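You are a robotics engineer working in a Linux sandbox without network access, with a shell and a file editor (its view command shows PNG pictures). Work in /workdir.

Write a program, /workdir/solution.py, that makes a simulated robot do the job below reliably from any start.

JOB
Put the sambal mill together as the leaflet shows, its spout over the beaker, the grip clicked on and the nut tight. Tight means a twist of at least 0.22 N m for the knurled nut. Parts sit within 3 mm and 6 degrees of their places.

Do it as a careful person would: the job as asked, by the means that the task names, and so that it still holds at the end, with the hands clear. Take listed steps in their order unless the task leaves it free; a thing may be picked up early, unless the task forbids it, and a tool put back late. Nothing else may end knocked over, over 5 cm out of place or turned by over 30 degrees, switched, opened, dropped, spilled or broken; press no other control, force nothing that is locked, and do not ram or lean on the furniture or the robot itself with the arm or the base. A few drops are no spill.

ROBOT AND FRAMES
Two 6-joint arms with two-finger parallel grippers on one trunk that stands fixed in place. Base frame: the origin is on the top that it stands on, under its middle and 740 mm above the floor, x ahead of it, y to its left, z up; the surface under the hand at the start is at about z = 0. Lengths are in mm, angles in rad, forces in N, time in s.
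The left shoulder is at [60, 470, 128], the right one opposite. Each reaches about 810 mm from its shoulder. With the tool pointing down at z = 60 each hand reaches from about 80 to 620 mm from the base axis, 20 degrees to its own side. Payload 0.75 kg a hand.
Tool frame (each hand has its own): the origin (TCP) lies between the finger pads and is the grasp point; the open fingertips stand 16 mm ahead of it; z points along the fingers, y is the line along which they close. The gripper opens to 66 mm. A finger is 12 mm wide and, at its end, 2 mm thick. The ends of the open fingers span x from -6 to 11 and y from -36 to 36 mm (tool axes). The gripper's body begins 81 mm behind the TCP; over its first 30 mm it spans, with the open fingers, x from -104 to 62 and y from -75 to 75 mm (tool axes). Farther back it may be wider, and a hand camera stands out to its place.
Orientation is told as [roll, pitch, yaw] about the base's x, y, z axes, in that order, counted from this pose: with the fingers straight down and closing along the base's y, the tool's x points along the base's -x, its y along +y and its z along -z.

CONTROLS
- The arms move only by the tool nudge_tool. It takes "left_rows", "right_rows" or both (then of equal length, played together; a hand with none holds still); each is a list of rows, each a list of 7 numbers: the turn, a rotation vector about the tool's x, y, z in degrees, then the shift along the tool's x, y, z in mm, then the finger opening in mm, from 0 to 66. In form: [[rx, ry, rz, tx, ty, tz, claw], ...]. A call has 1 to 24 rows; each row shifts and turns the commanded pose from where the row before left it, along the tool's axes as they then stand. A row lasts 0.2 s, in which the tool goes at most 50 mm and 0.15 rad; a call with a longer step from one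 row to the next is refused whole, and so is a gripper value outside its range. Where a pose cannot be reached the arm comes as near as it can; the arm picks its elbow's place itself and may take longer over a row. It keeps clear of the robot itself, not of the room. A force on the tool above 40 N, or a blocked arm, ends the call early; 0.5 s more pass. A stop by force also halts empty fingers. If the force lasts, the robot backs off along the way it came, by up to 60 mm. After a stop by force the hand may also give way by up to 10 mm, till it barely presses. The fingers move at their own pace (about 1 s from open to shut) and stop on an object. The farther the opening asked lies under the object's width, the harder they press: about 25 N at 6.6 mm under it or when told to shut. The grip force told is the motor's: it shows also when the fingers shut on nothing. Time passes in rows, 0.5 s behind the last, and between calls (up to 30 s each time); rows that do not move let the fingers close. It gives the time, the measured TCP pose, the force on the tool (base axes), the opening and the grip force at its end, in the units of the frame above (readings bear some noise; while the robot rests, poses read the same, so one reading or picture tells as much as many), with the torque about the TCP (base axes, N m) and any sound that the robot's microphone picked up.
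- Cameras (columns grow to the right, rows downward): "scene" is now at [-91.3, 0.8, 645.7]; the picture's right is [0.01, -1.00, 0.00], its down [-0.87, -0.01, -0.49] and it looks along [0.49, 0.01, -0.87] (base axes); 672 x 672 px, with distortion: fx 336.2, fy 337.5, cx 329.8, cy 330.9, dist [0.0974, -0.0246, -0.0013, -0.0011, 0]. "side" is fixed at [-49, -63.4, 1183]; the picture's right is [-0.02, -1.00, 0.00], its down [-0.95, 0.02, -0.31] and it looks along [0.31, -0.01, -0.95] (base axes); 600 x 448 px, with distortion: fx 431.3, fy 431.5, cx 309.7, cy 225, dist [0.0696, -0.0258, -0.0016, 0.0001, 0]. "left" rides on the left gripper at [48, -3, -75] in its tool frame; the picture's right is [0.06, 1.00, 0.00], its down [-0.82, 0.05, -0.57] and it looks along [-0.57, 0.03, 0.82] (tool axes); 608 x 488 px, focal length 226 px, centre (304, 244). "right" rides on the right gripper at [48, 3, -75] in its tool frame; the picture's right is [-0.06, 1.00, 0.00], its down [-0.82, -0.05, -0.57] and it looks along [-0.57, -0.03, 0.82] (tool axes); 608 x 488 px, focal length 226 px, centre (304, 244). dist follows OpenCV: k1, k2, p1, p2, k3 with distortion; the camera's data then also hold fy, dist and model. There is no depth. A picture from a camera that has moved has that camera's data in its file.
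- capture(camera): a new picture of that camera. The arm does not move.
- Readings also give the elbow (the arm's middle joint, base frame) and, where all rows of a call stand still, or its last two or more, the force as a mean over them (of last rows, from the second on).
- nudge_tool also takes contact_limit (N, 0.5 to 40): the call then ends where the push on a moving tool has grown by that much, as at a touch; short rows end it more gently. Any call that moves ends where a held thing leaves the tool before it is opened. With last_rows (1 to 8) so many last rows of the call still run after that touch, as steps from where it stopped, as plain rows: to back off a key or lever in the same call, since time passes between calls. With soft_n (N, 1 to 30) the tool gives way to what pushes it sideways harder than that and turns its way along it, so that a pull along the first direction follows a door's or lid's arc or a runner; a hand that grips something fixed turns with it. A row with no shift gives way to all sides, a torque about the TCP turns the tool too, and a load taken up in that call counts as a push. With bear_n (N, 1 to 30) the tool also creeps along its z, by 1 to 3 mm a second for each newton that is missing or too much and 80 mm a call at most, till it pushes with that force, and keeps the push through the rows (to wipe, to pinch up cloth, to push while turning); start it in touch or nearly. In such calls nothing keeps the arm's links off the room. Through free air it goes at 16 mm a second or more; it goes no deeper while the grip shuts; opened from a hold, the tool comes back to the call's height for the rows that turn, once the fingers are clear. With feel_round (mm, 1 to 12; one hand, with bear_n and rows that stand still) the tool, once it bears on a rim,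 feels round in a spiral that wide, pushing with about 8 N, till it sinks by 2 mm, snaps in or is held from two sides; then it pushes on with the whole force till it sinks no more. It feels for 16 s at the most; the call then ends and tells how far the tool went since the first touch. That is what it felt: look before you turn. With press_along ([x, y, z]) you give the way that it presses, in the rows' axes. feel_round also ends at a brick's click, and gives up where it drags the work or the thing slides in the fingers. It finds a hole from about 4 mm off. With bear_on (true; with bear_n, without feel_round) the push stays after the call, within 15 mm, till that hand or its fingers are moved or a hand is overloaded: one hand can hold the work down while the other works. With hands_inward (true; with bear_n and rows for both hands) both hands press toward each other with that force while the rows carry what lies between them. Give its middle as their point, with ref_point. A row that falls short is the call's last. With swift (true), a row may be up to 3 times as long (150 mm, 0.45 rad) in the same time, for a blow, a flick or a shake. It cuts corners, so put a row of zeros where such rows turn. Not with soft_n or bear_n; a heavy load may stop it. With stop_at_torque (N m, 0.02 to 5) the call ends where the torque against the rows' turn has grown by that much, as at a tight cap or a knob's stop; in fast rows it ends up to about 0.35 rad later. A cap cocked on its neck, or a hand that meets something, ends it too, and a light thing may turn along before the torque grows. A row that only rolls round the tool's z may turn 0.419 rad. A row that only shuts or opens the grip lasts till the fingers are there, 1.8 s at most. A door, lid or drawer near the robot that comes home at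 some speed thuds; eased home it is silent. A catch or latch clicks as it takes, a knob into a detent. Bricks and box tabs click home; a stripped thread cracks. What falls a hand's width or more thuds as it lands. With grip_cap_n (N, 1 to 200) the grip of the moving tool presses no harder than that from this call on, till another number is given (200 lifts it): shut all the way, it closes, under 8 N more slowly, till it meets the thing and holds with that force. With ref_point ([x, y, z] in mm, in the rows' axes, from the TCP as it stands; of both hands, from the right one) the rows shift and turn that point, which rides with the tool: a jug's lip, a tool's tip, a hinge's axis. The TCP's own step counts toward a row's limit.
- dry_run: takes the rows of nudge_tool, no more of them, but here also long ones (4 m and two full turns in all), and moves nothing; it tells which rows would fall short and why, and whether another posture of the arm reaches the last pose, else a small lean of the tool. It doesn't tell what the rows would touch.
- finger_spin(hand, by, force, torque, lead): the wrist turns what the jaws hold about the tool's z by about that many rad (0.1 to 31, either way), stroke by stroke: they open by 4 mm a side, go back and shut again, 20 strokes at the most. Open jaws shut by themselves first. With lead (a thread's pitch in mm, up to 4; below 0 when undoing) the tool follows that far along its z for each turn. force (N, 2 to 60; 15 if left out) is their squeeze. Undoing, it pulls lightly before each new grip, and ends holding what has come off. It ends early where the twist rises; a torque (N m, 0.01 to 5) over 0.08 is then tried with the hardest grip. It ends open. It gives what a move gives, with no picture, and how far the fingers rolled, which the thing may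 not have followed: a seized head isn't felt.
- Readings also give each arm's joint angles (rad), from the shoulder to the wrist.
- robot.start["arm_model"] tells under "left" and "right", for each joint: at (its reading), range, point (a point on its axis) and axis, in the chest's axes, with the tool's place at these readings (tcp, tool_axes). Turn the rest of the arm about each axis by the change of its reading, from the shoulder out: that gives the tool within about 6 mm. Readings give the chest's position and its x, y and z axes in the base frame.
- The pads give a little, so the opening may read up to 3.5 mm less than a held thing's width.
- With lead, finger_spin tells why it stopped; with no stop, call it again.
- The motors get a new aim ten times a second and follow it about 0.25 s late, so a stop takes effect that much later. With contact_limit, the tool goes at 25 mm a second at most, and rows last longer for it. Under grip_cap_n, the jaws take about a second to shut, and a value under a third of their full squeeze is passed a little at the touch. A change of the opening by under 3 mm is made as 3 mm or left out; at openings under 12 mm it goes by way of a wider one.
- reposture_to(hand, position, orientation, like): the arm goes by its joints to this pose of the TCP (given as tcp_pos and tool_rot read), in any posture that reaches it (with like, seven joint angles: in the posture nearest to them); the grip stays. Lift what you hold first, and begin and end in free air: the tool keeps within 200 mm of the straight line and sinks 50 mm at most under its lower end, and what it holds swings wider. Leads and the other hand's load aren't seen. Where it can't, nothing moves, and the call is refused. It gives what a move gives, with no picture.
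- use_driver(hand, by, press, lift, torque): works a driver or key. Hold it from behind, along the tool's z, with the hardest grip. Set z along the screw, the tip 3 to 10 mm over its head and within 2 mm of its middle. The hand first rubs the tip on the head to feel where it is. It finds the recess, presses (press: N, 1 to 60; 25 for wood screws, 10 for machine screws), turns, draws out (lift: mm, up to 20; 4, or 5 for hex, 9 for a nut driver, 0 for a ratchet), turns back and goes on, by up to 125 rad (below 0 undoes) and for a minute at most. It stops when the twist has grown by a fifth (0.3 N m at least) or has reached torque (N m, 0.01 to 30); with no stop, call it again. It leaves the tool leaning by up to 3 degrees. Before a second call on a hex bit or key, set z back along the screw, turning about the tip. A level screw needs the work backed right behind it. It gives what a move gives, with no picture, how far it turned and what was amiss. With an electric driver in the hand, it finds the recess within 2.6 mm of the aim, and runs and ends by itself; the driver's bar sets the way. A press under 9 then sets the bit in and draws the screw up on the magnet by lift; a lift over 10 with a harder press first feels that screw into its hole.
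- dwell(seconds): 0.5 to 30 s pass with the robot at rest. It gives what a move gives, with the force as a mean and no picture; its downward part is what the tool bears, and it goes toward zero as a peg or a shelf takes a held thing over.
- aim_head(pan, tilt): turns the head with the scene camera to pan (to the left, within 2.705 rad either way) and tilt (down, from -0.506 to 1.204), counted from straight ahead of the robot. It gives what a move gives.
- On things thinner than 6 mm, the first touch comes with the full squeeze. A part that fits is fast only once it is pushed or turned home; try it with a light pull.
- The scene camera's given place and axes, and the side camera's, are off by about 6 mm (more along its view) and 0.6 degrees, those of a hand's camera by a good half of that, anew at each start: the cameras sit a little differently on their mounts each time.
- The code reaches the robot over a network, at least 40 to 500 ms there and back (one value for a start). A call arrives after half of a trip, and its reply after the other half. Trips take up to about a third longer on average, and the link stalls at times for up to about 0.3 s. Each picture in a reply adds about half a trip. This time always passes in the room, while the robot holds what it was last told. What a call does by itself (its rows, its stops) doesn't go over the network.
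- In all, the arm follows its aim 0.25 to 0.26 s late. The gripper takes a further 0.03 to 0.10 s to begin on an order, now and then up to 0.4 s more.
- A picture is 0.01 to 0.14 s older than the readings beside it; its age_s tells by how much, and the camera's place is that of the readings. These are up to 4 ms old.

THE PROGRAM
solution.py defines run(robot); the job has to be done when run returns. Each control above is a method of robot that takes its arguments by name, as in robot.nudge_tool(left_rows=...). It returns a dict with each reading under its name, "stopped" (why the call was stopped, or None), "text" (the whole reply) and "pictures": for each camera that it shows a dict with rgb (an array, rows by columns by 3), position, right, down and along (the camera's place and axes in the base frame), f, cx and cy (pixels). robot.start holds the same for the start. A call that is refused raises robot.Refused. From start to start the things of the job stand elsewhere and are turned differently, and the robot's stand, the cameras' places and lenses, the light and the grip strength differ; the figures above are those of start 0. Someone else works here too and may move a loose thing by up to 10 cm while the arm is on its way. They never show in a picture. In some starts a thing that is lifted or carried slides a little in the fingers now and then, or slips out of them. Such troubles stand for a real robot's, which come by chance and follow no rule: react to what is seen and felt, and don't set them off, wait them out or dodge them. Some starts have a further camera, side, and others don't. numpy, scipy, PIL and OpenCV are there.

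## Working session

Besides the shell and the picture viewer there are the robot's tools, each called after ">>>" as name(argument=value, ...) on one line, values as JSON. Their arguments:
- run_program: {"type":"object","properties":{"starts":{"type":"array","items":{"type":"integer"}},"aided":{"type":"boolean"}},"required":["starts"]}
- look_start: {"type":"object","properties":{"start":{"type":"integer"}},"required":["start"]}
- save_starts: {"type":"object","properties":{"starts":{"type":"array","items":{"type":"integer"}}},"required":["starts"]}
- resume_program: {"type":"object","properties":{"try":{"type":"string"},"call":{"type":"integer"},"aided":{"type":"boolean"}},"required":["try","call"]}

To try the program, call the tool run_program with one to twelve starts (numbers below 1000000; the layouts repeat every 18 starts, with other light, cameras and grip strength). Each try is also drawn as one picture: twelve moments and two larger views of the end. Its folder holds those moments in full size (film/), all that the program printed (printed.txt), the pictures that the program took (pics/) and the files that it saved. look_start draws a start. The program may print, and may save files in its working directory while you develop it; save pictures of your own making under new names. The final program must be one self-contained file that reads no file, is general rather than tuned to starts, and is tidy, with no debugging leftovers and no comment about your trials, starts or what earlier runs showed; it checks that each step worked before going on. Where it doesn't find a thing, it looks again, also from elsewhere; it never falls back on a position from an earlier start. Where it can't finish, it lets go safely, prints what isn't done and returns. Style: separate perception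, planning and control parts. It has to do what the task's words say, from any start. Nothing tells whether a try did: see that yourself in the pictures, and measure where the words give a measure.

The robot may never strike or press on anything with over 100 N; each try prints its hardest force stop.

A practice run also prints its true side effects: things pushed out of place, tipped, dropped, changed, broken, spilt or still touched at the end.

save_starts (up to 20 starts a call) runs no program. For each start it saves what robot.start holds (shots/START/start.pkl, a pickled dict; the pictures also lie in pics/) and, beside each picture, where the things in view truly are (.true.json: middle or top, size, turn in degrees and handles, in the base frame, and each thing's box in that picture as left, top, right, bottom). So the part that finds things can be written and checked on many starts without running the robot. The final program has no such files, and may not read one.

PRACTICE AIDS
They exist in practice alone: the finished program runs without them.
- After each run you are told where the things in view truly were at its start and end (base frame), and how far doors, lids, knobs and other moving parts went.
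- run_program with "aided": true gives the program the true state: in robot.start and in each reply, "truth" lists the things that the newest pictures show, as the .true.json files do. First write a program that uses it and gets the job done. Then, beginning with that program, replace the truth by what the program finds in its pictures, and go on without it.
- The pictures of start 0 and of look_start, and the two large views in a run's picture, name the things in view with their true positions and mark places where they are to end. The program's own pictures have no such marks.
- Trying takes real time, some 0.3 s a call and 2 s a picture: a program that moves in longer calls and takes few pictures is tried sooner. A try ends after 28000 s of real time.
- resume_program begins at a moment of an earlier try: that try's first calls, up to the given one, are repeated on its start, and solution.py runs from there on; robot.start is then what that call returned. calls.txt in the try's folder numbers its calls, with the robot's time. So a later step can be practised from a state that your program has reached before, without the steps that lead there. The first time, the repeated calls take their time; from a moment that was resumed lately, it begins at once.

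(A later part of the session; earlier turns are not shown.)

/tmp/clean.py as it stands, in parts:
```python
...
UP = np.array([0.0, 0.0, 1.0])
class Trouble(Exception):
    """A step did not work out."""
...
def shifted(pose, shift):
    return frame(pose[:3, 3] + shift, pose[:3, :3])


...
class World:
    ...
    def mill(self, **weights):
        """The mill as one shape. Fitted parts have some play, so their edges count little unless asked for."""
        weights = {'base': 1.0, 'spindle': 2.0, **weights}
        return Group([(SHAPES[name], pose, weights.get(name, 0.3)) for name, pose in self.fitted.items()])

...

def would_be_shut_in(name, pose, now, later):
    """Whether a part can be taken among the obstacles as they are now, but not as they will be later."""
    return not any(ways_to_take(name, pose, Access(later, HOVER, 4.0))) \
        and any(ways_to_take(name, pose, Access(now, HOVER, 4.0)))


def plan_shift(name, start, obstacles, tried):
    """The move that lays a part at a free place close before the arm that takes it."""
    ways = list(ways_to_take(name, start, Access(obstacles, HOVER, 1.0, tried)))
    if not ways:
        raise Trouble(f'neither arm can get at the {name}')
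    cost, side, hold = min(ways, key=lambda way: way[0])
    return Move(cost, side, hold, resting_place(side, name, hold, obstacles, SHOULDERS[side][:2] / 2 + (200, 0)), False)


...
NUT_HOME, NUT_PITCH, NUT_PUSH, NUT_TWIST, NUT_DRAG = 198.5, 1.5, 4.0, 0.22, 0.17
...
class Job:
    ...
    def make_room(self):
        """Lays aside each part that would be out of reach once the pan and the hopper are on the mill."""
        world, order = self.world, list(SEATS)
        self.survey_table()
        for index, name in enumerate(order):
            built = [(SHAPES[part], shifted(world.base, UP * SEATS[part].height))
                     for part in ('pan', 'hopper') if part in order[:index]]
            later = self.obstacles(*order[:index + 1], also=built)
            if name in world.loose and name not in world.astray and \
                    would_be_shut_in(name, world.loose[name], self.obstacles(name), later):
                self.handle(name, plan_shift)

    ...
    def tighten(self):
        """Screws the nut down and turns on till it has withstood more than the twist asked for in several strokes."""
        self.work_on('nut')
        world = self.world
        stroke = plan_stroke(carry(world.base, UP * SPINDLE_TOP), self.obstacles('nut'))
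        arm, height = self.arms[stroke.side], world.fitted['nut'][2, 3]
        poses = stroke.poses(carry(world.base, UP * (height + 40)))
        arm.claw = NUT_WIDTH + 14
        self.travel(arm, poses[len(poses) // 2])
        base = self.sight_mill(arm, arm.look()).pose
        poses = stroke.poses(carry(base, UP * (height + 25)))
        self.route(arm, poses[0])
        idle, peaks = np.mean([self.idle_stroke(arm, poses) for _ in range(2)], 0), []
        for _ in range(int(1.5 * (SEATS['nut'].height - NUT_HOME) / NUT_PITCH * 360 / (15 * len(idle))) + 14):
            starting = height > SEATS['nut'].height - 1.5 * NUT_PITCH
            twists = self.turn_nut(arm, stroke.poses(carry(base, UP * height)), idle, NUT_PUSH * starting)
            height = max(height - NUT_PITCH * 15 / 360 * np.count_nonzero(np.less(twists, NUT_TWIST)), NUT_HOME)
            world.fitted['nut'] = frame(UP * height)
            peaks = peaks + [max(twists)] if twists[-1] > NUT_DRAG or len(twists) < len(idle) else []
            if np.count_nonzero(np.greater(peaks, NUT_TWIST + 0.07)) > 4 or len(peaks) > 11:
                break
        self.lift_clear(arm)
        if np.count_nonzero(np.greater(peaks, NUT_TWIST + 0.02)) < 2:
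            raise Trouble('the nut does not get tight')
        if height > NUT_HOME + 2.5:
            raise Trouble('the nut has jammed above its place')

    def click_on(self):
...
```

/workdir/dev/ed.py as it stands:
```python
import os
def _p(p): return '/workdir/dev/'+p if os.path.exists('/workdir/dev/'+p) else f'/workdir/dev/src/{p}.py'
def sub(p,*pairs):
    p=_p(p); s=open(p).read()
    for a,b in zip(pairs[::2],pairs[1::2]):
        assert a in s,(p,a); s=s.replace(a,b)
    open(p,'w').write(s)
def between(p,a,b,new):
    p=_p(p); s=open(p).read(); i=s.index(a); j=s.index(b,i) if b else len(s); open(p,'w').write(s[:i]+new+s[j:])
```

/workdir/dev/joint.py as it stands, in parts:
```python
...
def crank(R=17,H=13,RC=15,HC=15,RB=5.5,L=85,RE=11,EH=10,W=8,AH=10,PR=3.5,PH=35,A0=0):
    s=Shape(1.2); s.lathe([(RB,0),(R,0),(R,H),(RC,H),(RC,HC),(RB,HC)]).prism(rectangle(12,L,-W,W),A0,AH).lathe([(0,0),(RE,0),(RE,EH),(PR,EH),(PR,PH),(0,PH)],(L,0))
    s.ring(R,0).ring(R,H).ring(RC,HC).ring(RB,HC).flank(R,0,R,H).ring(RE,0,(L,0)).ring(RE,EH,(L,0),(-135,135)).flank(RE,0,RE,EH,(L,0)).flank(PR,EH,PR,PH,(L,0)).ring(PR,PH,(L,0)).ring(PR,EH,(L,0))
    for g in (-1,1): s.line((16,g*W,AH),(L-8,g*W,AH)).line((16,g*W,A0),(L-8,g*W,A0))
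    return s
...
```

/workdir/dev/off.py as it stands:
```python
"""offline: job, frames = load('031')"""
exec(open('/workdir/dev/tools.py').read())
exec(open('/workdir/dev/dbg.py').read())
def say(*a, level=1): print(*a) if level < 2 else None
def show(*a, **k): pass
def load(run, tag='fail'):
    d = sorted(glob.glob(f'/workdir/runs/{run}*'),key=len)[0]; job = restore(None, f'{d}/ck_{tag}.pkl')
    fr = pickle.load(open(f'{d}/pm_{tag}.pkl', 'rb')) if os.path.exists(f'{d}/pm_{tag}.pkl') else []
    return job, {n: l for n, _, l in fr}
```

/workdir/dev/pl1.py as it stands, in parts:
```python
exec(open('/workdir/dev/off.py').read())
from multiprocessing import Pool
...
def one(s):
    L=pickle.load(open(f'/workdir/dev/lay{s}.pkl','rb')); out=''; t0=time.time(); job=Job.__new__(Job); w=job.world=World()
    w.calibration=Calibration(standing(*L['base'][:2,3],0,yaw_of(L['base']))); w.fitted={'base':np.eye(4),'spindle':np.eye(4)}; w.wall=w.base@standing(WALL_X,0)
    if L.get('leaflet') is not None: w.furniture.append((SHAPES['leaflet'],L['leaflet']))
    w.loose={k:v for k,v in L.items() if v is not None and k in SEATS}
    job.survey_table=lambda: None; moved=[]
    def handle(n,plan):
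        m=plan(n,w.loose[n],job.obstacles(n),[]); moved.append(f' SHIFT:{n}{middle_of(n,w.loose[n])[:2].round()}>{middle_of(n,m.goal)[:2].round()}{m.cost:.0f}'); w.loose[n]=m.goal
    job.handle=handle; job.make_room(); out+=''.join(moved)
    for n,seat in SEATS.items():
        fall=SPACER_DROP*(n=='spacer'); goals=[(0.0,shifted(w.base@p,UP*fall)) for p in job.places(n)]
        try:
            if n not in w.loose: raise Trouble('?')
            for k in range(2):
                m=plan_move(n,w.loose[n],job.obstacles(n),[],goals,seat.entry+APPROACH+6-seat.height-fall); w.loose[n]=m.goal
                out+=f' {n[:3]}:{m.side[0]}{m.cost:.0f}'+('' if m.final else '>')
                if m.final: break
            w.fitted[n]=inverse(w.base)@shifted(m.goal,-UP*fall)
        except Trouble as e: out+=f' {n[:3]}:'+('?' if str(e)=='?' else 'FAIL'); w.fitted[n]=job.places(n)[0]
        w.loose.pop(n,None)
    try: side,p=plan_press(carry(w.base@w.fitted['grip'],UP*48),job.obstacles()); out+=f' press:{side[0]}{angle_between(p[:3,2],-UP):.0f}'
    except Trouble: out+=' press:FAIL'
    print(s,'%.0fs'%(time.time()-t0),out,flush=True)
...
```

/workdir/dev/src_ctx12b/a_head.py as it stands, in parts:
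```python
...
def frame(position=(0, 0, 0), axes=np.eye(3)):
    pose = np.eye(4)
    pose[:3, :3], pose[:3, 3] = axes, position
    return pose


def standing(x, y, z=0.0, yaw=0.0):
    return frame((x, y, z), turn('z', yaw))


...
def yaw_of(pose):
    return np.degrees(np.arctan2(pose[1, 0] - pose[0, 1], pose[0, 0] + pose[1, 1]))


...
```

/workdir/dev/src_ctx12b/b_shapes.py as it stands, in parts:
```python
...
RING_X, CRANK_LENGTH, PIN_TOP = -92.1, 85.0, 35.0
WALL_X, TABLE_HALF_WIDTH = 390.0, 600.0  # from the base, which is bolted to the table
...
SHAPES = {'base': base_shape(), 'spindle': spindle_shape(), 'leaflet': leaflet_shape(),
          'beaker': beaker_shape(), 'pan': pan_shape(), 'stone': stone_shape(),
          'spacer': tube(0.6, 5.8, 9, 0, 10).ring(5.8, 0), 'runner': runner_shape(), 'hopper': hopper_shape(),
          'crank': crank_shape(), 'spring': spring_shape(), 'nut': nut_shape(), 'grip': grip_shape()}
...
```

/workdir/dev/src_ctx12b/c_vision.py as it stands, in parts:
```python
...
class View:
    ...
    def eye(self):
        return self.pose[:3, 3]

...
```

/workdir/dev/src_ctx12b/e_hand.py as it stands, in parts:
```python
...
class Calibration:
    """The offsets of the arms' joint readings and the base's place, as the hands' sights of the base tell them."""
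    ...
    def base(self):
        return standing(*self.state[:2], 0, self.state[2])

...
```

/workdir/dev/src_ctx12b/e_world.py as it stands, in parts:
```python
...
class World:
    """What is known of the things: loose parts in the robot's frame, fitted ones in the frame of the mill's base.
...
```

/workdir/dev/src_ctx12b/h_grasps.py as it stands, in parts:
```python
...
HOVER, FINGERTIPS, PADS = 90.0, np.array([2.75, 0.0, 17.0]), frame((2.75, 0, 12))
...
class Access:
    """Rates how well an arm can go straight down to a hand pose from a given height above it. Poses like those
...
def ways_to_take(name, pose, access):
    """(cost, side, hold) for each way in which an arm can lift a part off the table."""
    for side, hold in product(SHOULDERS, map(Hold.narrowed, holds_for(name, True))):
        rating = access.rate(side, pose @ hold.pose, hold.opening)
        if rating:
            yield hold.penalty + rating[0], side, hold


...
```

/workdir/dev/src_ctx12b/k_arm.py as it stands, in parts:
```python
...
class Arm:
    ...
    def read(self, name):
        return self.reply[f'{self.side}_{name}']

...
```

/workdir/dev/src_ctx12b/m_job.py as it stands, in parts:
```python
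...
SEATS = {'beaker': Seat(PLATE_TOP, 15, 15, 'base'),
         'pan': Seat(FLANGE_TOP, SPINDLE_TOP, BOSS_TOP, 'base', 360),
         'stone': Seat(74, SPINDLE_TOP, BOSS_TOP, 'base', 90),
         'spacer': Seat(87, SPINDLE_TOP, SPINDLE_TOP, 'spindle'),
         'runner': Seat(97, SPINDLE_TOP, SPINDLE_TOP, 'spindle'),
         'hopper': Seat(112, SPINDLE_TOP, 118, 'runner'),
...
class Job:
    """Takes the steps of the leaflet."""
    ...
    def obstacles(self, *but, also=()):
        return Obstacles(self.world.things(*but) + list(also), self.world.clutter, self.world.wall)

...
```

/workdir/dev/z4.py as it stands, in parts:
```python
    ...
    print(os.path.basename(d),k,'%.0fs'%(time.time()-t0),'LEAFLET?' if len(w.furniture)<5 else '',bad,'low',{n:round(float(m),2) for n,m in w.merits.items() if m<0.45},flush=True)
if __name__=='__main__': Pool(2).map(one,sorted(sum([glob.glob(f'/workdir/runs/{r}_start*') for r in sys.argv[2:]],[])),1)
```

View /workdir/v/a.png

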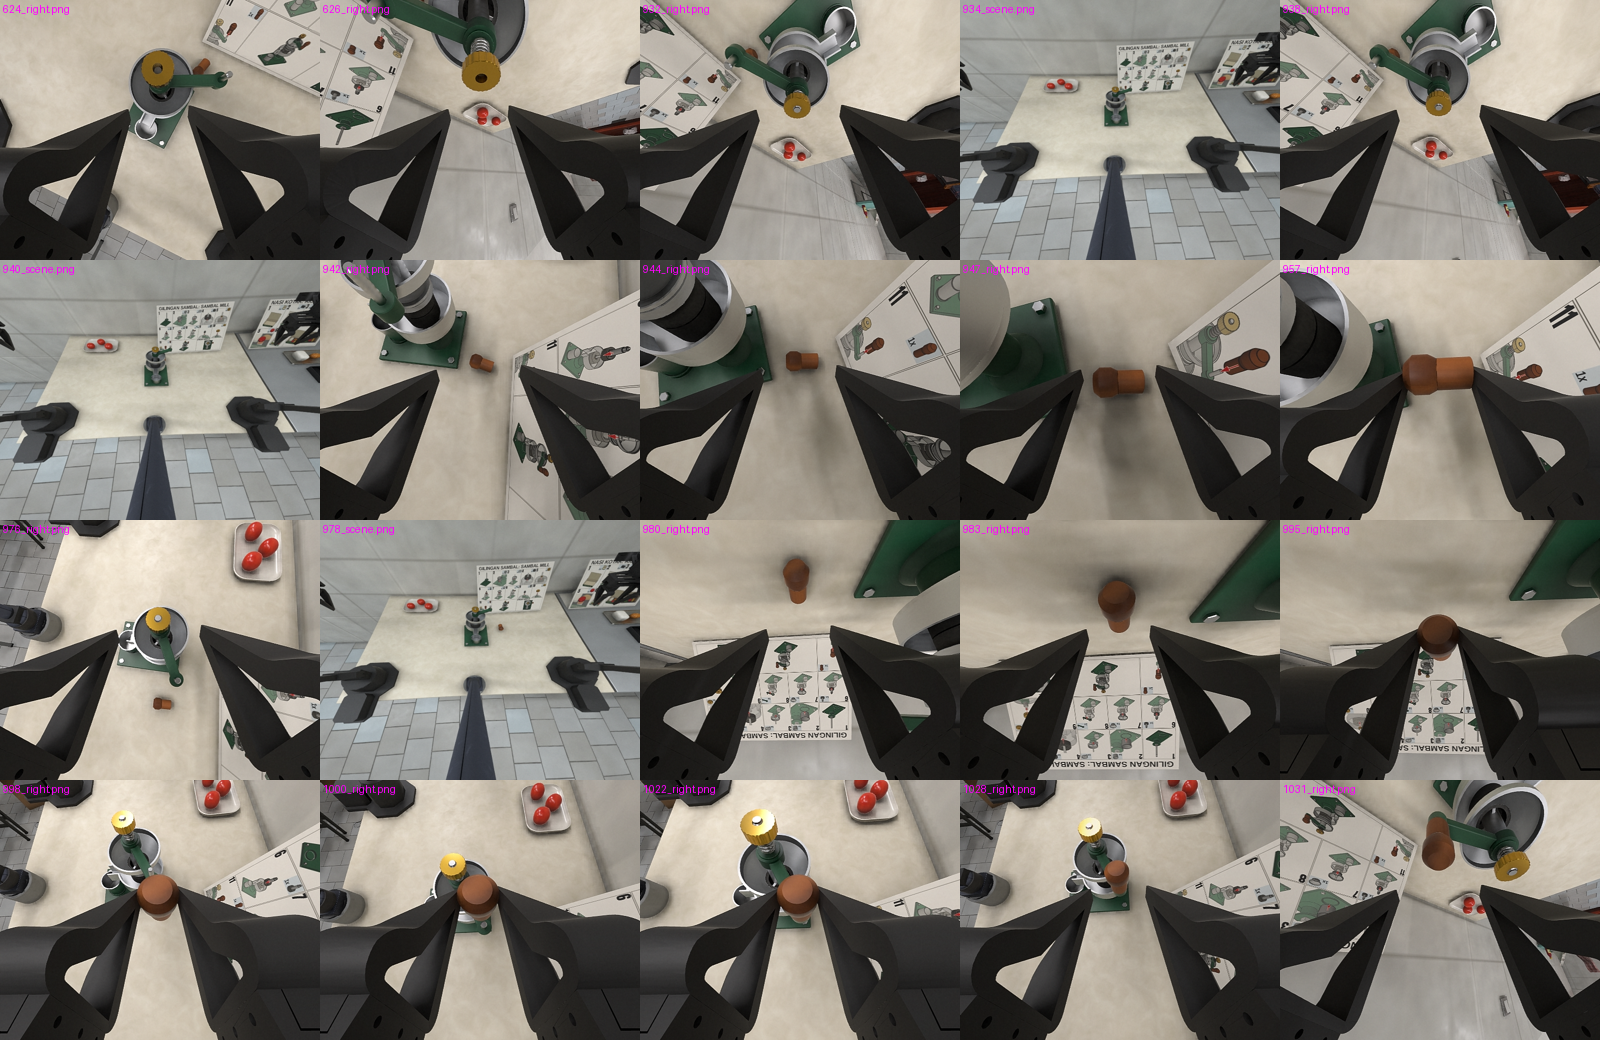

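```bash
cd /workdir/dev; cat > z5.py <<'E'
exec(open('/workdir/dev/off.py').read())
from multiprocessing import Pool
def say(*a,**k): pass
def one(s):
    L=pickle.load(open(f'/workdir/dev/lay{s}.pkl','rb')); job=Job.__new__(Job); w=job.world=World(); rng=np.random.default_rng(s)
    w.calibration=Calibration(standing(*L['base'][:2,3],0,yaw_of(L['base']))); w.wall=w.base@standing(WALL_X,0)
    if L.get('leaflet') is not None: w.furniture.append((SHAPES['leaflet'],L['leaflet']))
    out=''
    for n in ('spring','nut','grip'):
        if L.get(n) is None: continue
        w.fitted={'base':np.eye(4),'spindle':np.eye(4),**{k:frame((RING_X*(k=='beaker'),0,SEATS[k].height)) for k in ('beaker','pan','stone','runner','hopper')}}
        order=list(SEATS); w.loose={k:L[k] for k in order[order.index(n)+1:] if L.get(k) is not None}
        cranks=[(SHAPES['crank'],w.base@standing(0,0,SEATS['crank'].height,y)) for y in range(0,360,30)]
        def best(also,m): return min([c for c,_,_ in ways_to_take(n,L[n],Access(job.obstacles(also=also),HOVER,m))],default=np.inf)
        cnt=lambda also,m: len(list(ways_to_take(n,L[n],Access(job.obstacles(also=also),HOVER,m))))
        r=np.linalg.norm(L[n][:2,3]-w.base[:2,3])
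        if r<220: out+=f'\n   {n} r{r:.0f} free {cnt([],4)} each {[cnt([c],4) for c in cranks]} all {cnt(cranks,4)} all8 {cnt(cranks,8)}'
    print(s,out,flush=True)
if __name__=='__main__': Pool(2).map(one,range(18),1)
E
time python z5.py
```

```text
0 
   spring r205 free 58 each [54, 46, 48, 53, 58, 58, 58, 58, 58, 58, 58, 58] all 45 all8 42
   grip r137 free 1 each [1, 1, 1, 1, 1, 1, 1, 1, 1, 1, 1, 0] all 0 all8 0
2 
3 
4 
   spring r207 free 133 each [133, 132, 129, 123, 125, 131, 133, 133, 133, 133, 133, 133] all 119 all8 109
5 
6 
1 
   spring r122 free 66 each [66, 66, 66, 66, 66, 66, 66, 57, 36, 32, 48, 64] all 21 all8 16
   nut r132 free 25 each [16, 13, 21, 25, 25, 25, 25, 25, 25, 25, 22, 15] all 5 all8 2
   grip r159 free 21 each [21, 21, 21, 21, 21, 21, 21, 21, 19, 19, 11, 15] all 9 all8 8
7 
   spring r137 free 86 each [85, 67, 55, 59, 83, 86, 86, 86, 86, 86, 86, 86] all 41 all8 37
   grip r127 free 6 each [6, 6, 6, 6, 6, 6, 6, 6, 4, 6, 6, 6] all 4 all8 3
9 
8 
   spring r146 free 15 each [15, 9, 6, 15, 15, 15, 15, 15, 15, 15, 15, 15] all 6 all8 4
   grip r144 free 5 each [5, 5, 5, 5, 5, 5, 5, 5, 5, 5, 0, 3] all 0 all8 0
10 
   spring r167 free 124 each [124, 124, 123, 117, 94, 91, 120, 124, 124, 124, 124, 124] all 77 all8 63
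   grip r164 free 30 each [30, 30, 30, 30, 30, 30, 27, 26, 23, 24, 22, 30] all 22 all8 21
12 
13 
11 
   spring r131 free 59 each [58, 44, 32, 38, 53, 59, 59, 59, 59, 59, 59, 59] all 28 all8 22
   grip r159 free 41 each [41, 41, 41, 41, 41, 41, 41, 33, 30, 35, 41, 41] all 23 all8 20
15 
   nut r104 free 32 each [16, 16, 25, 32, 32, 32, 32, 32, 32, 32, 30, 28] all 10 all8 5
16 
14 
   nut r130 free 66 each [66, 66, 66, 66, 66, 66, 66, 66, 54, 35, 45, 58] all 29 all8 20
   grip r146 free 1 each [1, 1, 1, 1, 1, 1, 1, 1, 1, 1, 1, 1] all 1 all8 0
17 
   spring r157 free 145 each [145, 145, 145, 136, 101, 102, 137, 145, 145, 145, 145, 145] all 84 all8 62
   nut r156 free 115 each [115, 115, 115, 115, 115, 115, 115, 111, 81, 75, 102, 114] all 60 all8 51
   grip r202 free 34 each [34, 34, 34, 34, 34, 34, 34, 34, 34, 34, 33, 33] all 33 all8 31
real	2m4.305s
user	4m5.276s
sys	0m0.658s
```

```bash
cd /workdir/dev; python - <<'E'
from ed import *
between('h_grasps', 'def would_be_shut_in', 'def plan_shift', '''def would_be_shut_in(name, pose, now, later):
    """Whether a part can hardly be taken among the obstacles as they will be later, and more easily now."""
    def ways(obstacles):
        return len(list(islice(ways_to_take(name, pose, Access(obstacles, HOVER, 5.0)), 3)))

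    return ways(later) < 3 and ways(later) < ways(now)


''')
sub('m_job', '''        """Lays aside each part that would be out of reach once the pan and the hopper are on the mill."""''',
 '''        """Lays aside each part that would be hard to get at under the pan, the hopper or the crank."""''',
 '''            built = [(SHAPES[part], shifted(world.base, UP * SEATS[part].height))
                     for part in ('pan', 'hopper') if part in order[:index]]
''', '''            built = [(SHAPES[part], world.base @ standing(0, 0, SEATS[part].height, yaw))
                     for part, step in (('pan', 360), ('hopper', 360), ('crank', 30)) if part in order[:index]
                     for yaw in range(0, 360, step)]
''', '''        if np.count_nonzero(np.greater(peaks, NUT_TWIST + 0.02)) < 2:
            raise Trouble('the nut does not get tight')
        if height > NUT_HOME + 2.5:
            raise Trouble('the nut has jammed above its place')
''', '''        twist = sorted([0.0, 0.0, *peaks])[-2]
        if twist < NUT_TWIST + 0.02:
            raise Trouble('the nut does not get tight')
        if height > NUT_HOME + 2.5:
            raise Trouble('the nut has jammed above its place')
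        print(f'The nut has twice withstood a twist of {twist:.2f} N m.')
''')
E
python final.py /tmp/clean.py; python pl1.py 2>&1 | sort -n | cut -c1-200
```

```text
unused: []
undefined: []
2478 lines
0 6s  SHIFT:grip[456.  21.]>[ 235. -250.]1 bea:l0 pan:l2 sto:l2 spa:l1 run:l1 hop:r1 cra:r1 spr:l1 nut:r1 gri:r4 press:r21
1 15s  bea:l1 pan:l2 sto:l2 spa:l1 run:r1 hop:r1 cra:r1 spr:r2 nut:r3 gri:r2> gri:r2 press:l28
2 11s  bea:l1 pan:l1 sto:l3> sto:l2 spa:l1 run:r1 hop:r1 cra:r6 spr:l2 nut:r1 gri:r1 press:l21
3 7s  bea:l0 pan:l3 sto:l2 spa:l1 run:l2 hop:r3 cra:r3 spr:l1 nut:l2 gri:r1 press:l28
4 20s  bea:l2 pan:l1 sto:l2 spa:l2 run:r1 hop:r1 cra:r3 spr:l1 nut:r1 gri:r1 press:r7
5 7s  bea:l0 pan:l1 sto:l2 spa:l1 run:r1 hop:r1 cra:r3 spr:l2 nut:r1 gri:r2 press:l7
6 6s  bea:l0 pan:l2 sto:l2 spa:l1 run:r1 hop:r1 cra:r1 spr:l1 nut:r1 gri:r2 press:l7
7 11s  bea:l1 pan:l2 sto:l2 spa:l1 run:r1 hop:r1 cra:r4 spr:l2 nut:r1 gri:r3> gri:r1 press:r7
8 7s  SHIFT:grip[498. -76.]>[ 235. -275.]2 bea:l0 pan:l2 sto:r3 spa:l2 run:r1 hop:r1 cra:r4 spr:l2 nut:r1 gri:r1 press:l21
9 16s  bea:l1 pan:l1 sto:r3 spa:l1 run:r1 hop:l1 cra:r1 spr:l1 nut:r1 gri:r3> gri:r1 press:l0
10 6s  bea:l0 pan:l2 sto:l2 spa:l1 run:r1> run:l1 hop:l1 cra:l2 spr:l2 nut:r3 gri:r2> gri:l1 press:l14
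11 6s  bea:l0 pan:l2 sto:l3 spa:l2 run:r1 hop:l2 cra:r2 spr:l2 nut:r1 gri:r2 press:r21
12 10s  bea:l1 pan:l1 sto:l2 spa:l1 run:r1 hop:r1 cra:r2 spr:l1 nut:r1 gri:r1> gri:r0 press:r7
13 6s  bea:l1 pan:l1 sto:l2 spa:l1 run:r1 hop:r1 cra:r1 spr:l2 nut:r1 gri:r1 press:r14
14 11s  bea:l1 pan:l1 sto:l2 spa:l3 run:l1 hop:r1 cra:r2 spr:l1 nut:r1 gri:r3 press:l0
15 9s  bea:l0 pan:l1 sto:l2 spa:l1 run:l0 hop:l1 cra:l2 spr:l3 nut:l1 gri:r4 press:r21
16 7s  bea:l1 pan:l1 sto:l2 spa:l2 run:r1 hop:r1 cra:r2 spr:l1 nut:r1 gri:r1 press:r14
17 7s  bea:l0 pan:l3 sto:l3 spa:l2 run:r1 hop:l2 cra:r4> cra:r1 spr:l2 nut:r1 gri:r1 press:r21
```

```bash
cd /workdir/dev; python final.py; cp -r src src_ctx12c; cp ../solution.py clean_057.py
```

```text
unused: []
undefined: []
2478 lines
```

>>> run_program(starts=[124,125,126,127,128,129,130,131,132,133,134,135], aided=false)

```text
start 124: the program ran to its end; ended at 1329 s after 893 calls; force stops 0; side effects: none; picture: runs/057_start124/film.png
truly, at the start (base frame, mm): steel beaker middle [313.0, 346.0, 23.0], turned 110.0 degrees; spouted catch pan middle [331.0, 191.0, 14.0], turned -3.0 degrees; grooved bed stone middle [193.0, 171.0, 11.0], turned -168.0 degrees; brass spacer middle [134.0, 317.0, 5.0], turned 114.0 degrees; runner stone middle [338.0, -15.0, 40.0], turned 70.0 degrees; mill hopper middle [123.0, -148.0, 23.0], turned -22.0 degrees; crank arm middle [104.0, -285.0, 18.0], turned 131.0 degrees; pressure spring middle [8.0, 255.0, 9.0], turned 173.0 degrees; knurled nut middle [216.0, -291.0, 8.0], turned -64.0 degrees; wooden crank grip middle [358.0, -191.0, 14.0], turned 6.0 degrees; leaflet middle [513.0, -188.0, 133.0], turned -86.0 degrees; tomato middle [486.0, 335.0, 25.0],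 turned -10.0 degrees
truly, at the end (base frame, mm): steel beaker middle [148.0, 31.0, 33.0], turned 5.0 degrees; spouted catch pan middle [228.0, 31.0, 84.0], turned -90.0 degrees; grooved bed stone middle [241.0, 30.0, 85.0], turned -180.0 degrees; brass spacer middle [241.0, 30.0, 92.0], turned -178.0 degrees; runner stone middle [241.0, 30.0, 137.0], turned 44.0 degrees; mill hopper middle [241.0, 30.0, 135.0], turned 2.0 degrees; crank arm middle [250.0, -8.0, 181.0], turned -78.0 degrees; pressure spring middle [241.0, 31.0, 190.0], turned 131.0 degrees; knurled nut middle [241.0, 30.0, 206.0], turned 180.0 degrees; wooden crank grip middle [259.0, -53.0, 199.0], turned -76.0 degrees; tomato middle [491.0, 450.0, 24.0], turned -90.0 degrees; tomato middle [486.0, 335.0, 25.0], turned -10.0 degrees; tomato middle [536.0, 390.0, 25.0], turned -50.0 degrees; enamel plate middle [511.0, 390.0, 8.0], turned -90.0 degrees; leaflet middle [513.0, -188.0, 133.0], turned -86.0 degrees
Setback: the pan is not where it was.
The nut has twice withstood a twist of 0.34 N m.
The mill is put together.

start 125: the program ran to its end; ended at 1696 s after 924 calls; force stops 0; side effects: none; picture: runs/057_start125/film.png
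truly, at the start (base frame, mm): steel beaker middle [250.0, 200.0, 23.0], turned 152.0 degrees; spouted catch pan middle [399.0, 185.0, 14.0], turned 81.0 degrees; grooved bed stone middle [115.0, 243.0, 11.0], turned -127.0 degrees; brass spacer middle [330.0, 336.0, 5.0], turned -161.0 degrees; runner stone middle [142.0, -167.0, 40.0], turned 40.0 degrees; mill hopper middle [538.0, 20.0, 23.0], turned 23.0 degrees; crank arm middle [150.0, -341.0, 18.0], turned 119.0 degrees; pressure spring middle [277.0, 88.0, 9.0], turned 61.0 degrees; knurled nut middle [367.0, -174.0, 8.0], turned 61.0 degrees; wooden crank grip middle [450.0, -233.0, 14.0], turned 69.0 degrees; leaflet middle [616.0, -287.0, 133.0], turned -97.0 degrees
truly, at the end (base frame, mm): steel beaker middle [300.0, -20.0, 33.0], turned 106.0 degrees; spouted catch pan middle [379.0, -19.0, 84.0], turned -92.0 degrees; grooved bed stone middle [391.0, -19.0, 85.0], turned -180.0 degrees; brass spacer middle [391.0, -20.0, 92.0], turned -148.0 degrees; runner stone middle [391.0, -20.0, 137.0], turned -25.0 degrees; mill hopper middle [390.0, -20.0, 135.0], turned 21.0 degrees; crank arm middle [388.0, 19.0, 181.0], turned 94.0 degrees; pressure spring middle [390.0, -20.0, 190.0], turned 84.0 degrees; knurled nut middle [391.0, -20.0, 206.0], turned 62.0 degrees; wooden crank grip middle [385.0, 65.0, 199.0], turned -140.0 degrees; leaflet middle [616.0, -287.0, 133.0], turned -97.0 degrees
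The nut has twice withstood a twist of 0.43 N m.
The mill is put together.

start 126: the program ran to its end; ended at 1671 s after 931 calls; force stops 0; side effects: none; picture: runs/057_start126/film.png
truly, at the start (base frame, mm): steel beaker middle [452.0, 362.0, 23.0], turned 81.0 degrees; spouted catch pan middle [360.0, 222.0, 14.0], turned 98.0 degrees; grooved bed stone middle [136.0, 192.0, 11.0], turned 44.0 degrees; brass spacer middle [237.0, 312.0, 5.0], turned 137.0 degrees; runner stone middle [242.0, -116.0, 40.0], turned -6.0 degrees; mill hopper middle [394.0, -116.0, 23.0], turned 91.0 degrees; crank arm middle [367.0, -318.0, 18.0], turned -66.0 degrees; pressure spring middle [522.0, 126.0, 9.0], turned -74.0 degrees; knurled nut middle [182.0, -227.0, 8.0], turned -113.0 degrees; wooden crank grip middle [456.0, 21.0, 14.0], turned 23.0 degrees; leaflet middle [625.0, -262.0, 133.0], turned -91.0 degrees
truly, at the end (base frame, mm): steel beaker middle [250.0, 31.0, 33.0], turned 22.0 degrees; spouted catch pan middle [328.0, 30.0, 84.0], turned -90.0 degrees; grooved bed stone middle [341.0, 30.0, 85.0], turned 90.0 degrees; brass spacer middle [341.0, 30.0, 92.0], turned 166.0 degrees; runner stone middle [341.0, 30.0, 137.0], turned -5.0 degrees; mill hopper middle [341.0, 30.0, 135.0], turned 116.0 degrees; crank arm middle [357.0, -6.0, 181.0], turned -67.0 degrees; pressure spring middle [341.0, 31.0, 190.0], turned -106.0 degrees; knurled nut middle [341.0, 30.0, 206.0], turned -105.0 degrees; wooden crank grip middle [375.0, -48.0, 199.0], turned -131.0 degrees; tomato middle [591.0, 450.0, 24.0], turned -90.0 degrees; tomato middle [586.0, 335.0, 25.0], turned -10.0 degrees
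Setback: the crank has slipped out of the fingers.
The nut has twice withstood a twist of 0.34 N m.
The mill is put together.

start 127: the program ran to its end; ended at 1648 s after 920 calls; force stops 0; side effects: none; picture: runs/057_start127/film.png
truly, at the start (base frame, mm): steel beaker middle [305.0, 412.0, 23.0], turned 167.0 degrees; spouted catch pan middle [415.0, 110.0, 14.0], turned 44.0 degrees; grooved bed stone middle [108.0, 255.0, 11.0], turned -142.0 degrees; brass spacer middle [255.0, 196.0, 5.0], turned -107.0 degrees; runner stone middle [240.0, -268.0, 40.0], turned -62.0 degrees; mill hopper middle [374.0, -276.0, 23.0], turned -96.0 degrees; crank arm middle [258.0, -380.0, 18.0], turned -122.0 degrees; pressure spring middle [276.0, -141.0, 9.0], turned -43.0 degrees; knurled nut middle [423.0, -21.0, 8.0], turned 50.0 degrees; wooden crank grip middle [350.0, -142.0, 14.0], turned -76.0 degrees; leaflet middle [577.0, -265.0, 133.0], turned -90.0 degrees; tomato middle [536.0, 285.0, 25.0], turned -10.0 degrees
truly, at the end (base frame, mm): steel beaker middle [199.0, -21.0, 33.0], turned 49.0 degrees; spouted catch pan middle [279.0, -20.0, 84.0], turned -90.0 degrees; grooved bed stone middle [291.0, -20.0, 85.0], turned -90.0 degrees; brass spacer middle [291.0, -19.0, 92.0], turned -85.0 degrees; runner stone middle [291.0, -20.0, 137.0], turned -92.0 degrees; mill hopper middle [291.0, -20.0, 135.0], turned -38.0 degrees; crank arm middle [325.0, -1.0, 181.0], turned 28.0 degrees; pressure spring middle [290.0, -20.0, 190.0], turned -52.0 degrees; knurled nut middle [291.0, -20.0, 206.0], turned 17.0 degrees; wooden crank grip middle [366.0, 20.0, 199.0], turned -67.0 degrees; tomato middle [541.0, 400.0,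 24.0], turned -90.0 degrees; tomato middle [536.0, 285.0, 25.0], turned -10.0 degrees; enamel plate middle [561.0, 340.0, 8.0], turned -90.0 degrees; tomato middle [586.0, 340.0, 25.0], turned -50.0 degrees; leaflet middle [577.0, -265.0, 133.0], turned -90.0 degrees
Setback: the runner is not where it was.
The nut has twice withstood a twist of 0.38 N m.
The mill is put together.

start 128: the program ran to its end; ended at 1634 s after 916 calls; force stops 0; side effects: none; picture: runs/057_start128/film.png
truly, at the start (base frame, mm): steel beaker middle [267.0, 117.0, 23.0], turned 132.0 degrees; spouted catch pan middle [324.0, 273.0, 14.0], turned -83.0 degrees; grooved bed stone middle [402.0, -26.0, 11.0], turned 4.0 degrees; brass spacer middle [446.0, 51.0, 5.0], turned -89.0 degrees; runner stone middle [279.0, -333.0, 40.0], turned 122.0 degrees; mill hopper middle [360.0, -187.0, 23.0], turned -64.0 degrees; crank arm middle [63.0, -309.0, 18.0], turned 33.0 degrees; pressure spring middle [76.0, 253.0, 9.0], turned 52.0 degrees; knurled nut middle [64.0, -83.0, 8.0], turned -87.0 degrees; wooden crank grip middle [187.0, -304.0, 14.0], turned 156.0 degrees; leaflet middle [564.0, -247.0, 133.0], turned -88.0 degrees; tomato middle [541.0, 400.0, 24.0], turned -90.0 degrees; tomato middle [536.0, 285.0, 25.0], turned -10.0 degrees; enamel plate middle [561.0, 340.0, 8.0], turned -90.0 degrees; tomato middle [586.0, 340.0, 25.0], turned -50.0 degrees
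truly, at the end (base frame, mm): steel beaker middle [200.0, -20.0, 33.0], turned 101.0 degrees; spouted catch pan middle [279.0, -20.0, 84.0], turned -91.0 degrees; grooved bed stone middle [291.0, -20.0, 85.0], turned 90.0 degrees; brass spacer middle [291.0, -20.0, 92.0], turned -92.0 degrees; runner stone middle [291.0, -19.0, 137.0], turned -163.0 degrees; mill hopper middle [291.0, -19.0, 135.0], turned -23.0 degrees; crank arm middle [329.0, -8.0, 181.0], turned 16.0 degrees; pressure spring middle [290.0, -20.0, 190.0], turned 151.0 degrees; knurled nut middle [291.0, -20.0, 206.0], turned 154.0 degrees; wooden crank grip middle [372.0, 4.0, 199.0], turned -164.0 degrees; tomato middle [541.0, 400.0, 24.0], turned -90.0 degrees; leaflet middle [564.0, -247.0, 133.0], turned -88.0 degrees; tomato middle [536.0, 285.0, 25.0], turned -10.0 degrees; enamel plate middle [561.0, 340.0, 8.0], turned -90.0 degrees; tomato middle [586.0, 340.0, 25.0], turned -50.0 degrees
Setback: the crank has slipped out of the fingers.
The nut has twice withstood a twist of 0.52 N m.
The mill is put together.

start 129: the program ran to its end; ended at 1378 s after 905 calls; force stops 0; side effects: none; picture: runs/057_start129/film.png
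truly, at the start (base frame, mm): steel beaker middle [301.0, 360.0, 23.0], turned 48.0 degrees; spouted catch pan middle [536.0, 218.0, 14.0], turned 89.0 degrees; grooved bed stone middle [213.0, 186.0, 11.0], turned -82.0 degrees; brass spacer middle [392.0, 317.0, 5.0], turned 153.0 degrees; runner stone middle [479.0, 80.0, 40.0], turned -8.0 degrees; mill hopper middle [454.0, -117.0, 23.0], turned 7.0 degrees; crank arm middle [262.0, -317.0, 18.0], turned 17.0 degrees; pressure spring middle [186.0, 304.0, 9.0], turned -41.0 degrees; knurled nut middle [234.0, -209.0, 8.0], turned 40.0 degrees; wooden crank grip middle [163.0, 39.0, 14.0], turned 76.0 degrees
truly, at the end (base frame, mm): steel beaker middle [299.0, 81.0, 33.0], turned -13.0 degrees; spouted catch pan middle [378.0, 80.0, 84.0], turned -87.0 degrees; grooved bed stone middle [391.0, 80.0, 85.0], turned -90.0 degrees; brass spacer middle [391.0, 80.0, 92.0], turned 95.0 degrees; runner stone middle [391.0, 80.0, 137.0], turned 2.0 degrees; mill hopper middle [392.0, 81.0, 135.0], turned 21.0 degrees; crank arm middle [372.0, 45.0, 181.0], turned -119.0 degrees; pressure spring middle [392.0, 81.0, 190.0], turned -139.0 degrees; knurled nut middle [391.0, 80.0, 206.0], turned -12.0 degrees; wooden crank grip middle [351.0, 6.0, 199.0], turned -164.0 degrees
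Setback: the hopper has slipped out of the fingers.
The nut has twice withstood a twist of 0.36 N m.
The mill is put together.

start 130: the program ran to its end; ended at 104 s after 29 calls; force stops 0; side effects: none; picture: runs/057_start130/film.png
truly, at the start (base frame, mm): steel beaker middle [75.0, 138.0, 23.0], turned -2.0 degrees; spouted catch pan middle [326.0, 154.0, 14.0], turned -92.0 degrees; grooved bed stone middle [36.0, 225.0, 11.0], turned -76.0 degrees; brass spacer middle [36.0, 301.0, 5.0], turned -81.0 degrees; runner stone middle [247.0, -7.0, 40.0], turned 119.0 degrees; mill hopper middle [220.0, -123.0, 23.0], turned 177.0 degrees; crank arm middle [104.0, -107.0, 18.0], turned -120.0 degrees; pressure spring middle [145.0, 237.0, 9.0], turned -82.0 degrees; knurled nut middle [205.0, -408.0, 8.0], turned -39.0 degrees; wooden crank grip middle [-100.0, -205.0, 14.0], turned 77.0 degrees; leaflet middle [411.0, -148.0, 133.0], turned -91.0 degrees; tomato middle [391.0, 450.0, 24.0], turned -90.0 degrees; tomato middle [436.0, 390.0, 25.0], turned -50.0 degrees; tomato middle [386.0, 335.0, 25.0], turned -10.0 degrees; enamel plate middle [411.0, 390.0, 8.0], turned -90.0 degrees
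truly, at the end (base frame, mm): steel beaker middle [75.0, 138.0, 23.0], turned -2.0 degrees; spouted catch pan middle [326.0, 154.0, 14.0], turned -92.0 degrees; grooved bed stone middle [36.0, 225.0, 11.0], turned -76.0 degrees; brass spacer middle [36.0, 301.0, 5.0], turned -81.0 degrees; runner stone middle [247.0, -7.0, 40.0], turned 119.0 degrees; mill hopper middle [220.0, -123.0, 23.0], turned 177.0 degrees; crank arm middle [104.0, -107.0, 18.0], turned -120.0 degrees; pressure spring middle [145.0, 237.0, 9.0], turned -82.0 degrees; knurled nut middle [205.0, -408.0, 8.0], turned -39.0 degrees; wooden crank grip middle [-100.0, -205.0, 14.0], turned 77.0 degrees; tomato middle [391.0, 450.0, 24.0], turned -90.0 degrees; tomato middle [436.0, 390.0, 25.0], turned -50.0 degrees; tomato middle [386.0, 335.0, 25.0], turned -10.0 degrees; enamel plate middle [411.0, 390.0, 8.0], turned -90.0 degrees; leaflet middle [411.0, -148.0, 133.0], turned -91.0 degrees; leaflet middle [425.0, -805.0, 133.0], turned -90.0 degrees
Stopped: the beaker's place is taken up by the robot's own body. Not done: fit the beaker, fit the pan, fit the stone, fit the spacer, fit the runner, fit the hopper, fit the crank, fit the spring, fit the nut, tighten the nut, fit the grip, click the grip on.

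start 131: the program ran to its end; ended at 1539 s after 1014 calls; force stops 0; side effects: none; picture: runs/057_start131/film.png
truly, at the start (base frame, mm): steel beaker middle [320.0, 423.0, 23.0], turned -179.0 degrees; spouted catch pan middle [402.0, 174.0, 14.0], turned -126.0 degrees; grooved bed stone middle [180.0, 363.0, 11.0], turned 73.0 degrees; brass spacer middle [82.0, 115.0, 5.0], turned 81.0 degrees; runner stone middle [166.0, -150.0, 40.0], turned 83.0 degrees; mill hopper middle [289.0, -212.0, 23.0], turned 156.0 degrees; crank arm middle [58.0, -284.0, 18.0], turned -153.0 degrees; pressure spring middle [48.0, 65.0, 9.0], turned -97.0 degrees; knurled nut middle [406.0, -202.0, 8.0], turned -60.0 degrees; wooden crank grip middle [171.0, -277.0, 14.0], turned 44.0 degrees; tomato middle [536.0, 335.0, 25.0], turned -10.0 degrees; leaflet middle [572.0, -252.0, 133.0], turned -89.0 degrees
truly, at the end (base frame, mm): steel beaker middle [199.0, 31.0, 33.0], turned 74.0 degrees; spouted catch pan middle [278.0, 30.0, 84.0], turned -91.0 degrees; grooved bed stone middle [291.0, 30.0, 85.0], turned -90.0 degrees; brass spacer middle [291.0, 30.0, 92.0], turned 86.0 degrees; runner stone middle [291.0, 30.0, 137.0], turned 112.0 degrees; mill hopper middle [291.0, 31.0, 135.0], turned 132.0 degrees; crank arm middle [306.0, -6.0, 181.0], turned -69.0 degrees; pressure spring middle [291.0, 31.0, 190.0], turned -71.0 degrees; knurled nut middle [291.0, 30.0, 206.0], turned -65.0 degrees; wooden crank grip middle [322.0, -49.0, 199.0], turned -166.0 degrees; tomato middle [541.0, 450.0, 24.0], turned -90.0 degrees; tomato middle [536.0, 335.0, 25.0], turned -10.0 degrees; enamel plate middle [561.0, 390.0, 8.0], turned -90.0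 degrees; tomato middle [586.0, 390.0, 25.0], turned -50.0 degrees; leaflet middle [572.0, -252.0, 133.0], turned -89.0 degrees
Setback: the crank does not go on.
The nut has twice withstood a twist of 0.39 N m.
The mill is put together.

start 132: the program ran to its end; ended at 1451 s after 921 calls; force stops 0; side effects: none; picture: runs/057_start132/film.png
truly, at the start (base frame, mm): steel beaker middle [144.0, 241.0, 23.0], turned -92.0 degrees; spouted catch pan middle [426.0, 147.0, 14.0], turned 47.0 degrees; grooved bed stone middle [277.0, 263.0, 11.0], turned 93.0 degrees; brass spacer middle [376.0, 301.0, 5.0], turned 9.0 degrees; runner stone middle [216.0, -354.0, 40.0], turned -74.0 degrees; mill hopper middle [356.0, -158.0, 23.0], turned 172.0 degrees; crank arm middle [124.0, -158.0, 18.0], turned 149.0 degrees; pressure spring middle [489.0, 324.0, 9.0], turned 15.0 degrees; knurled nut middle [230.0, -233.0, 8.0], turned -58.0 degrees; wooden crank grip middle [460.0, -259.0, 14.0], turned 33.0 degrees; leaflet middle [611.0, -269.0, 133.0], turned -89.0 degrees
truly, at the end (base frame, mm): steel beaker middle [250.0, 30.0, 33.0], turned -106.0 degrees; spouted catch pan middle [329.0, 30.0, 84.0], turned -90.0 degrees; grooved bed stone middle [341.0, 30.0, 85.0], turned 90.0 degrees; runner stone middle [341.0, 30.0, 137.0], turned -144.0 degrees; mill hopper middle [341.0, 31.0, 135.0], turned 153.0 degrees; crank arm middle [336.0, 69.0, 181.0], turned 97.0 degrees; pressure spring middle [341.0, 29.0, 190.0], turned -47.0 degrees; knurled nut middle [341.0, 30.0, 206.0], turned -144.0 degrees; wooden crank grip middle [331.0, 115.0, 199.0], turned -150.0 degrees; tomato middle [591.0, 450.0, 24.0], turned -90.0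 degrees; tomato middle [586.0, 335.0, 25.0], turned -10.0 degrees; leaflet middle [611.0, -269.0, 133.0], turned -89.0 degrees
Setback: the beaker is not where it was.
The nut has twice withstood a twist of 0.40 N m.
The mill is put together.

start 133: the program ran to its end; ended at 1600 s after 928 calls; force stops 0; side effects: none; picture: runs/057_start133/film.png
truly, at the start (base frame, mm): steel beaker middle [151.0, 129.0, 23.0], turned -71.0 degrees; spouted catch pan middle [464.0, 26.0, 14.0], turned 6.0 degrees; grooved bed stone middle [54.0, 100.0, 11.0], turned -170.0 degrees; brass spacer middle [470.0, 198.0, 5.0], turned 71.0 degrees; runner stone middle [91.0, -145.0, 40.0], turned -87.0 degrees; mill hopper middle [307.0, -233.0, 23.0], turned -136.0 degrees; crank arm middle [60.0, -303.0, 18.0], turned 67.0 degrees; pressure spring middle [357.0, 100.0, 9.0], turned -119.0 degrees; knurled nut middle [406.0, -356.0, 8.0], turned -43.0 degrees; wooden crank grip middle [245.0, -115.0, 14.0], turned -96.0 degrees; leaflet middle [559.0, -291.0, 133.0], turned -89.0 degrees; tomato middle [541.0, 400.0, 24.0], turned -90.0 degrees; tomato middle [536.0, 285.0, 25.0], turned -10.0 degrees; enamel plate middle [561.0, 340.0, 8.0], turned -90.0 degrees; tomato middle [586.0, 340.0, 25.0], turned -50.0 degrees
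truly, at the end (base frame, mm): steel beaker middle [199.0, -21.0, 33.0], turned -101.0 degrees; spouted catch pan middle [278.0, -20.0, 84.0], turned -91.0 degrees; grooved bed stone middle [291.0, -20.0, 85.0], turned -90.0 degrees; brass spacer middle [291.0, -20.0, 92.0], turned 44.0 degrees; runner stone middle [291.0, -20.0, 137.0], turned -68.0 degrees; mill hopper middle [291.0, -20.0, 135.0], turned -79.0 degrees; crank arm middle [252.0, -14.0, 181.0], turned 171.0 degrees; pressure spring middle [292.0, -21.0, 190.0], turned -126.0 degrees; knurled nut middle [291.0, -20.0, 206.0], turned -28.0 degrees; wooden crank grip middle [207.0, -7.0, 199.0], turned -101.0 degrees; leaflet middle [559.0, -291.0, 133.0], turned -89.0 degrees; tomato middle [541.0, 400.0, 24.0], turned -90.0 degrees; tomato middle [536.0, 285.0, 25.0], turned -10.0 degrees; enamel plate middle [561.0, 340.0, 8.0], turned -90.0 degrees; tomato middle [586.0, 340.0, 25.0], turned -50.0 degrees
The nut has twice withstood a twist of 0.54 N m.
The mill is put together.

start 134: the program ran to its end; ended at 1573 s after 989 calls; force stops 0; side effects: none; picture: runs/057_start134/film.png
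truly, at the start (base frame, mm): steel beaker middle [484.0, 325.0, 23.0], turned 108.0 degrees; spouted catch pan middle [458.0, 160.0, 14.0], turned -176.0 degrees; grooved bed stone middle [174.0, 8.0, 11.0], turned -31.0 degrees; brass spacer middle [293.0, 266.0, 5.0], turned -154.0 degrees; runner stone middle [324.0, -197.0, 40.0], turned 12.0 degrees; mill hopper middle [454.0, -195.0, 23.0], turned -166.0 degrees; crank arm middle [188.0, -252.0, 18.0], turned 42.0 degrees; pressure spring middle [528.0, 30.0, 9.0], turned -143.0 degrees; knurled nut middle [378.0, -338.0, 8.0], turned 25.0 degrees; wooden crank grip middle [498.0, -76.0, 14.0], turned -12.0 degrees; tomato middle [641.0, 400.0, 24.0], turned -90.0 degrees; tomato middle [636.0, 285.0, 25.0], turned -10.0 degrees; enamel plate middle [661.0, 340.0, 8.0], turned -90.0 degrees; tomato middle [686.0, 340.0, 25.0], turned -50.0 degrees; leaflet middle [668.0, -251.0, 133.0], turned -87.0 degrees
truly, at the end (base frame, mm): steel beaker middle [299.0, -20.0, 33.0], turned 33.0 degrees; spouted catch pan middle [378.0, -20.0, 84.0], turned -89.0 degrees; grooved bed stone middle [391.0, -20.0, 85.0], turned 1.0 degrees; brass spacer middle [392.0, -20.0, 92.0], turned -68.0 degrees; runner stone middle [391.0, -20.0, 137.0], turned 59.0 degrees; mill hopper middle [392.0, -20.0, 135.0], turned -122.0 degrees; crank arm middle [371.0, -54.0, 181.0], turned -121.0 degrees; pressure spring middle [392.0, -19.0, 190.0], turned -162.0 degrees; knurled nut middle [391.0, -20.0, 206.0], turned 62.0 degrees; wooden crank grip middle [347.0, -92.0, 199.0], turned -54.0 degrees
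Setback: the grip is not where it was.
Setback: the crank has turned too far in the fingers.
The nut has twice withstood a twist of 0.38 N m.
The mill is put together.

start 135: the program ran to its end; ended at 1540 s after 897 calls; force stops 0; side effects: none; picture: runs/057_start135/film.png
truly, at the start (base frame, mm): steel beaker middle [315.0, 433.0, 23.0], turned 64.0 degrees; spouted catch pan middle [173.0, 160.0, 14.0], turned -68.0 degrees; grooved bed stone middle [197.0, -147.0, 11.0], turned 32.0 degrees; brass spacer middle [353.0, 233.0, 5.0], turned -155.0 degrees; runner stone middle [79.0, -101.0, 40.0], turned -98.0 degrees; mill hopper middle [373.0, 73.0, 23.0], turned 87.0 degrees; crank arm middle [61.0, -235.0, 18.0], turned -99.0 degrees; pressure spring middle [3.0, 201.0, 9.0], turned 177.0 degrees; knurled nut middle [227.0, -280.0, 8.0], turned -174.0 degrees; wooden crank grip middle [121.0, -331.0, 14.0], turned 19.0 degrees; leaflet middle [389.0, -306.0, 133.0], turned -92.0 degrees; tomato middle [441.0, 450.0, 24.0], turned -90.0 degrees; tomato middle [436.0, 335.0, 25.0], turned -10.0 degrees; tomato middle [486.0, 390.0, 25.0], turned -50.0 degrees; enamel plate middle [461.0, 390.0, 8.0], turned -90.0 degrees
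truly, at the end (base frame, mm): steel beaker middle [98.0, 30.0, 33.0], turned 64.0 degrees; spouted catch pan middle [178.0, 30.0, 84.0], turned -91.0 degrees; grooved bed stone middle [191.0, 30.0, 85.0], turned 1.0 degrees; brass spacer middle [191.0, 30.0, 92.0], turned 139.0 degrees; runner stone middle [191.0, 30.0, 137.0], turned 176.0 degrees; mill hopper middle [191.0, 29.0, 135.0], turned 53.0 degrees; crank arm middle [174.0, 65.0, 181.0], turned 115.0 degrees; pressure spring middle [191.0, 29.0, 190.0], turned 141.0 degrees; knurled nut middle [191.0, 30.0, 206.0], turned -142.0 degrees; wooden crank grip middle [155.0, 107.0, 199.0], turned -125.0 degrees; leaflet middle [389.0, -306.0, 133.0], turned -92.0 degrees; tomato middle [441.0, 450.0, 24.0], turned -90.0 degrees; tomato middle [436.0, 335.0, 25.0], turned -10.0 degrees; tomato middle [486.0, 390.0, 25.0], turned -50.0 degrees; enamel plate middle [461.0, 390.0, 8.0], turned -90.0 degrees; leaflet middle [475.0, -805.0, 133.0], turned -90.0 degrees
The nut has twice withstood a twist of 0.49 N m.
The mill is put together.
```

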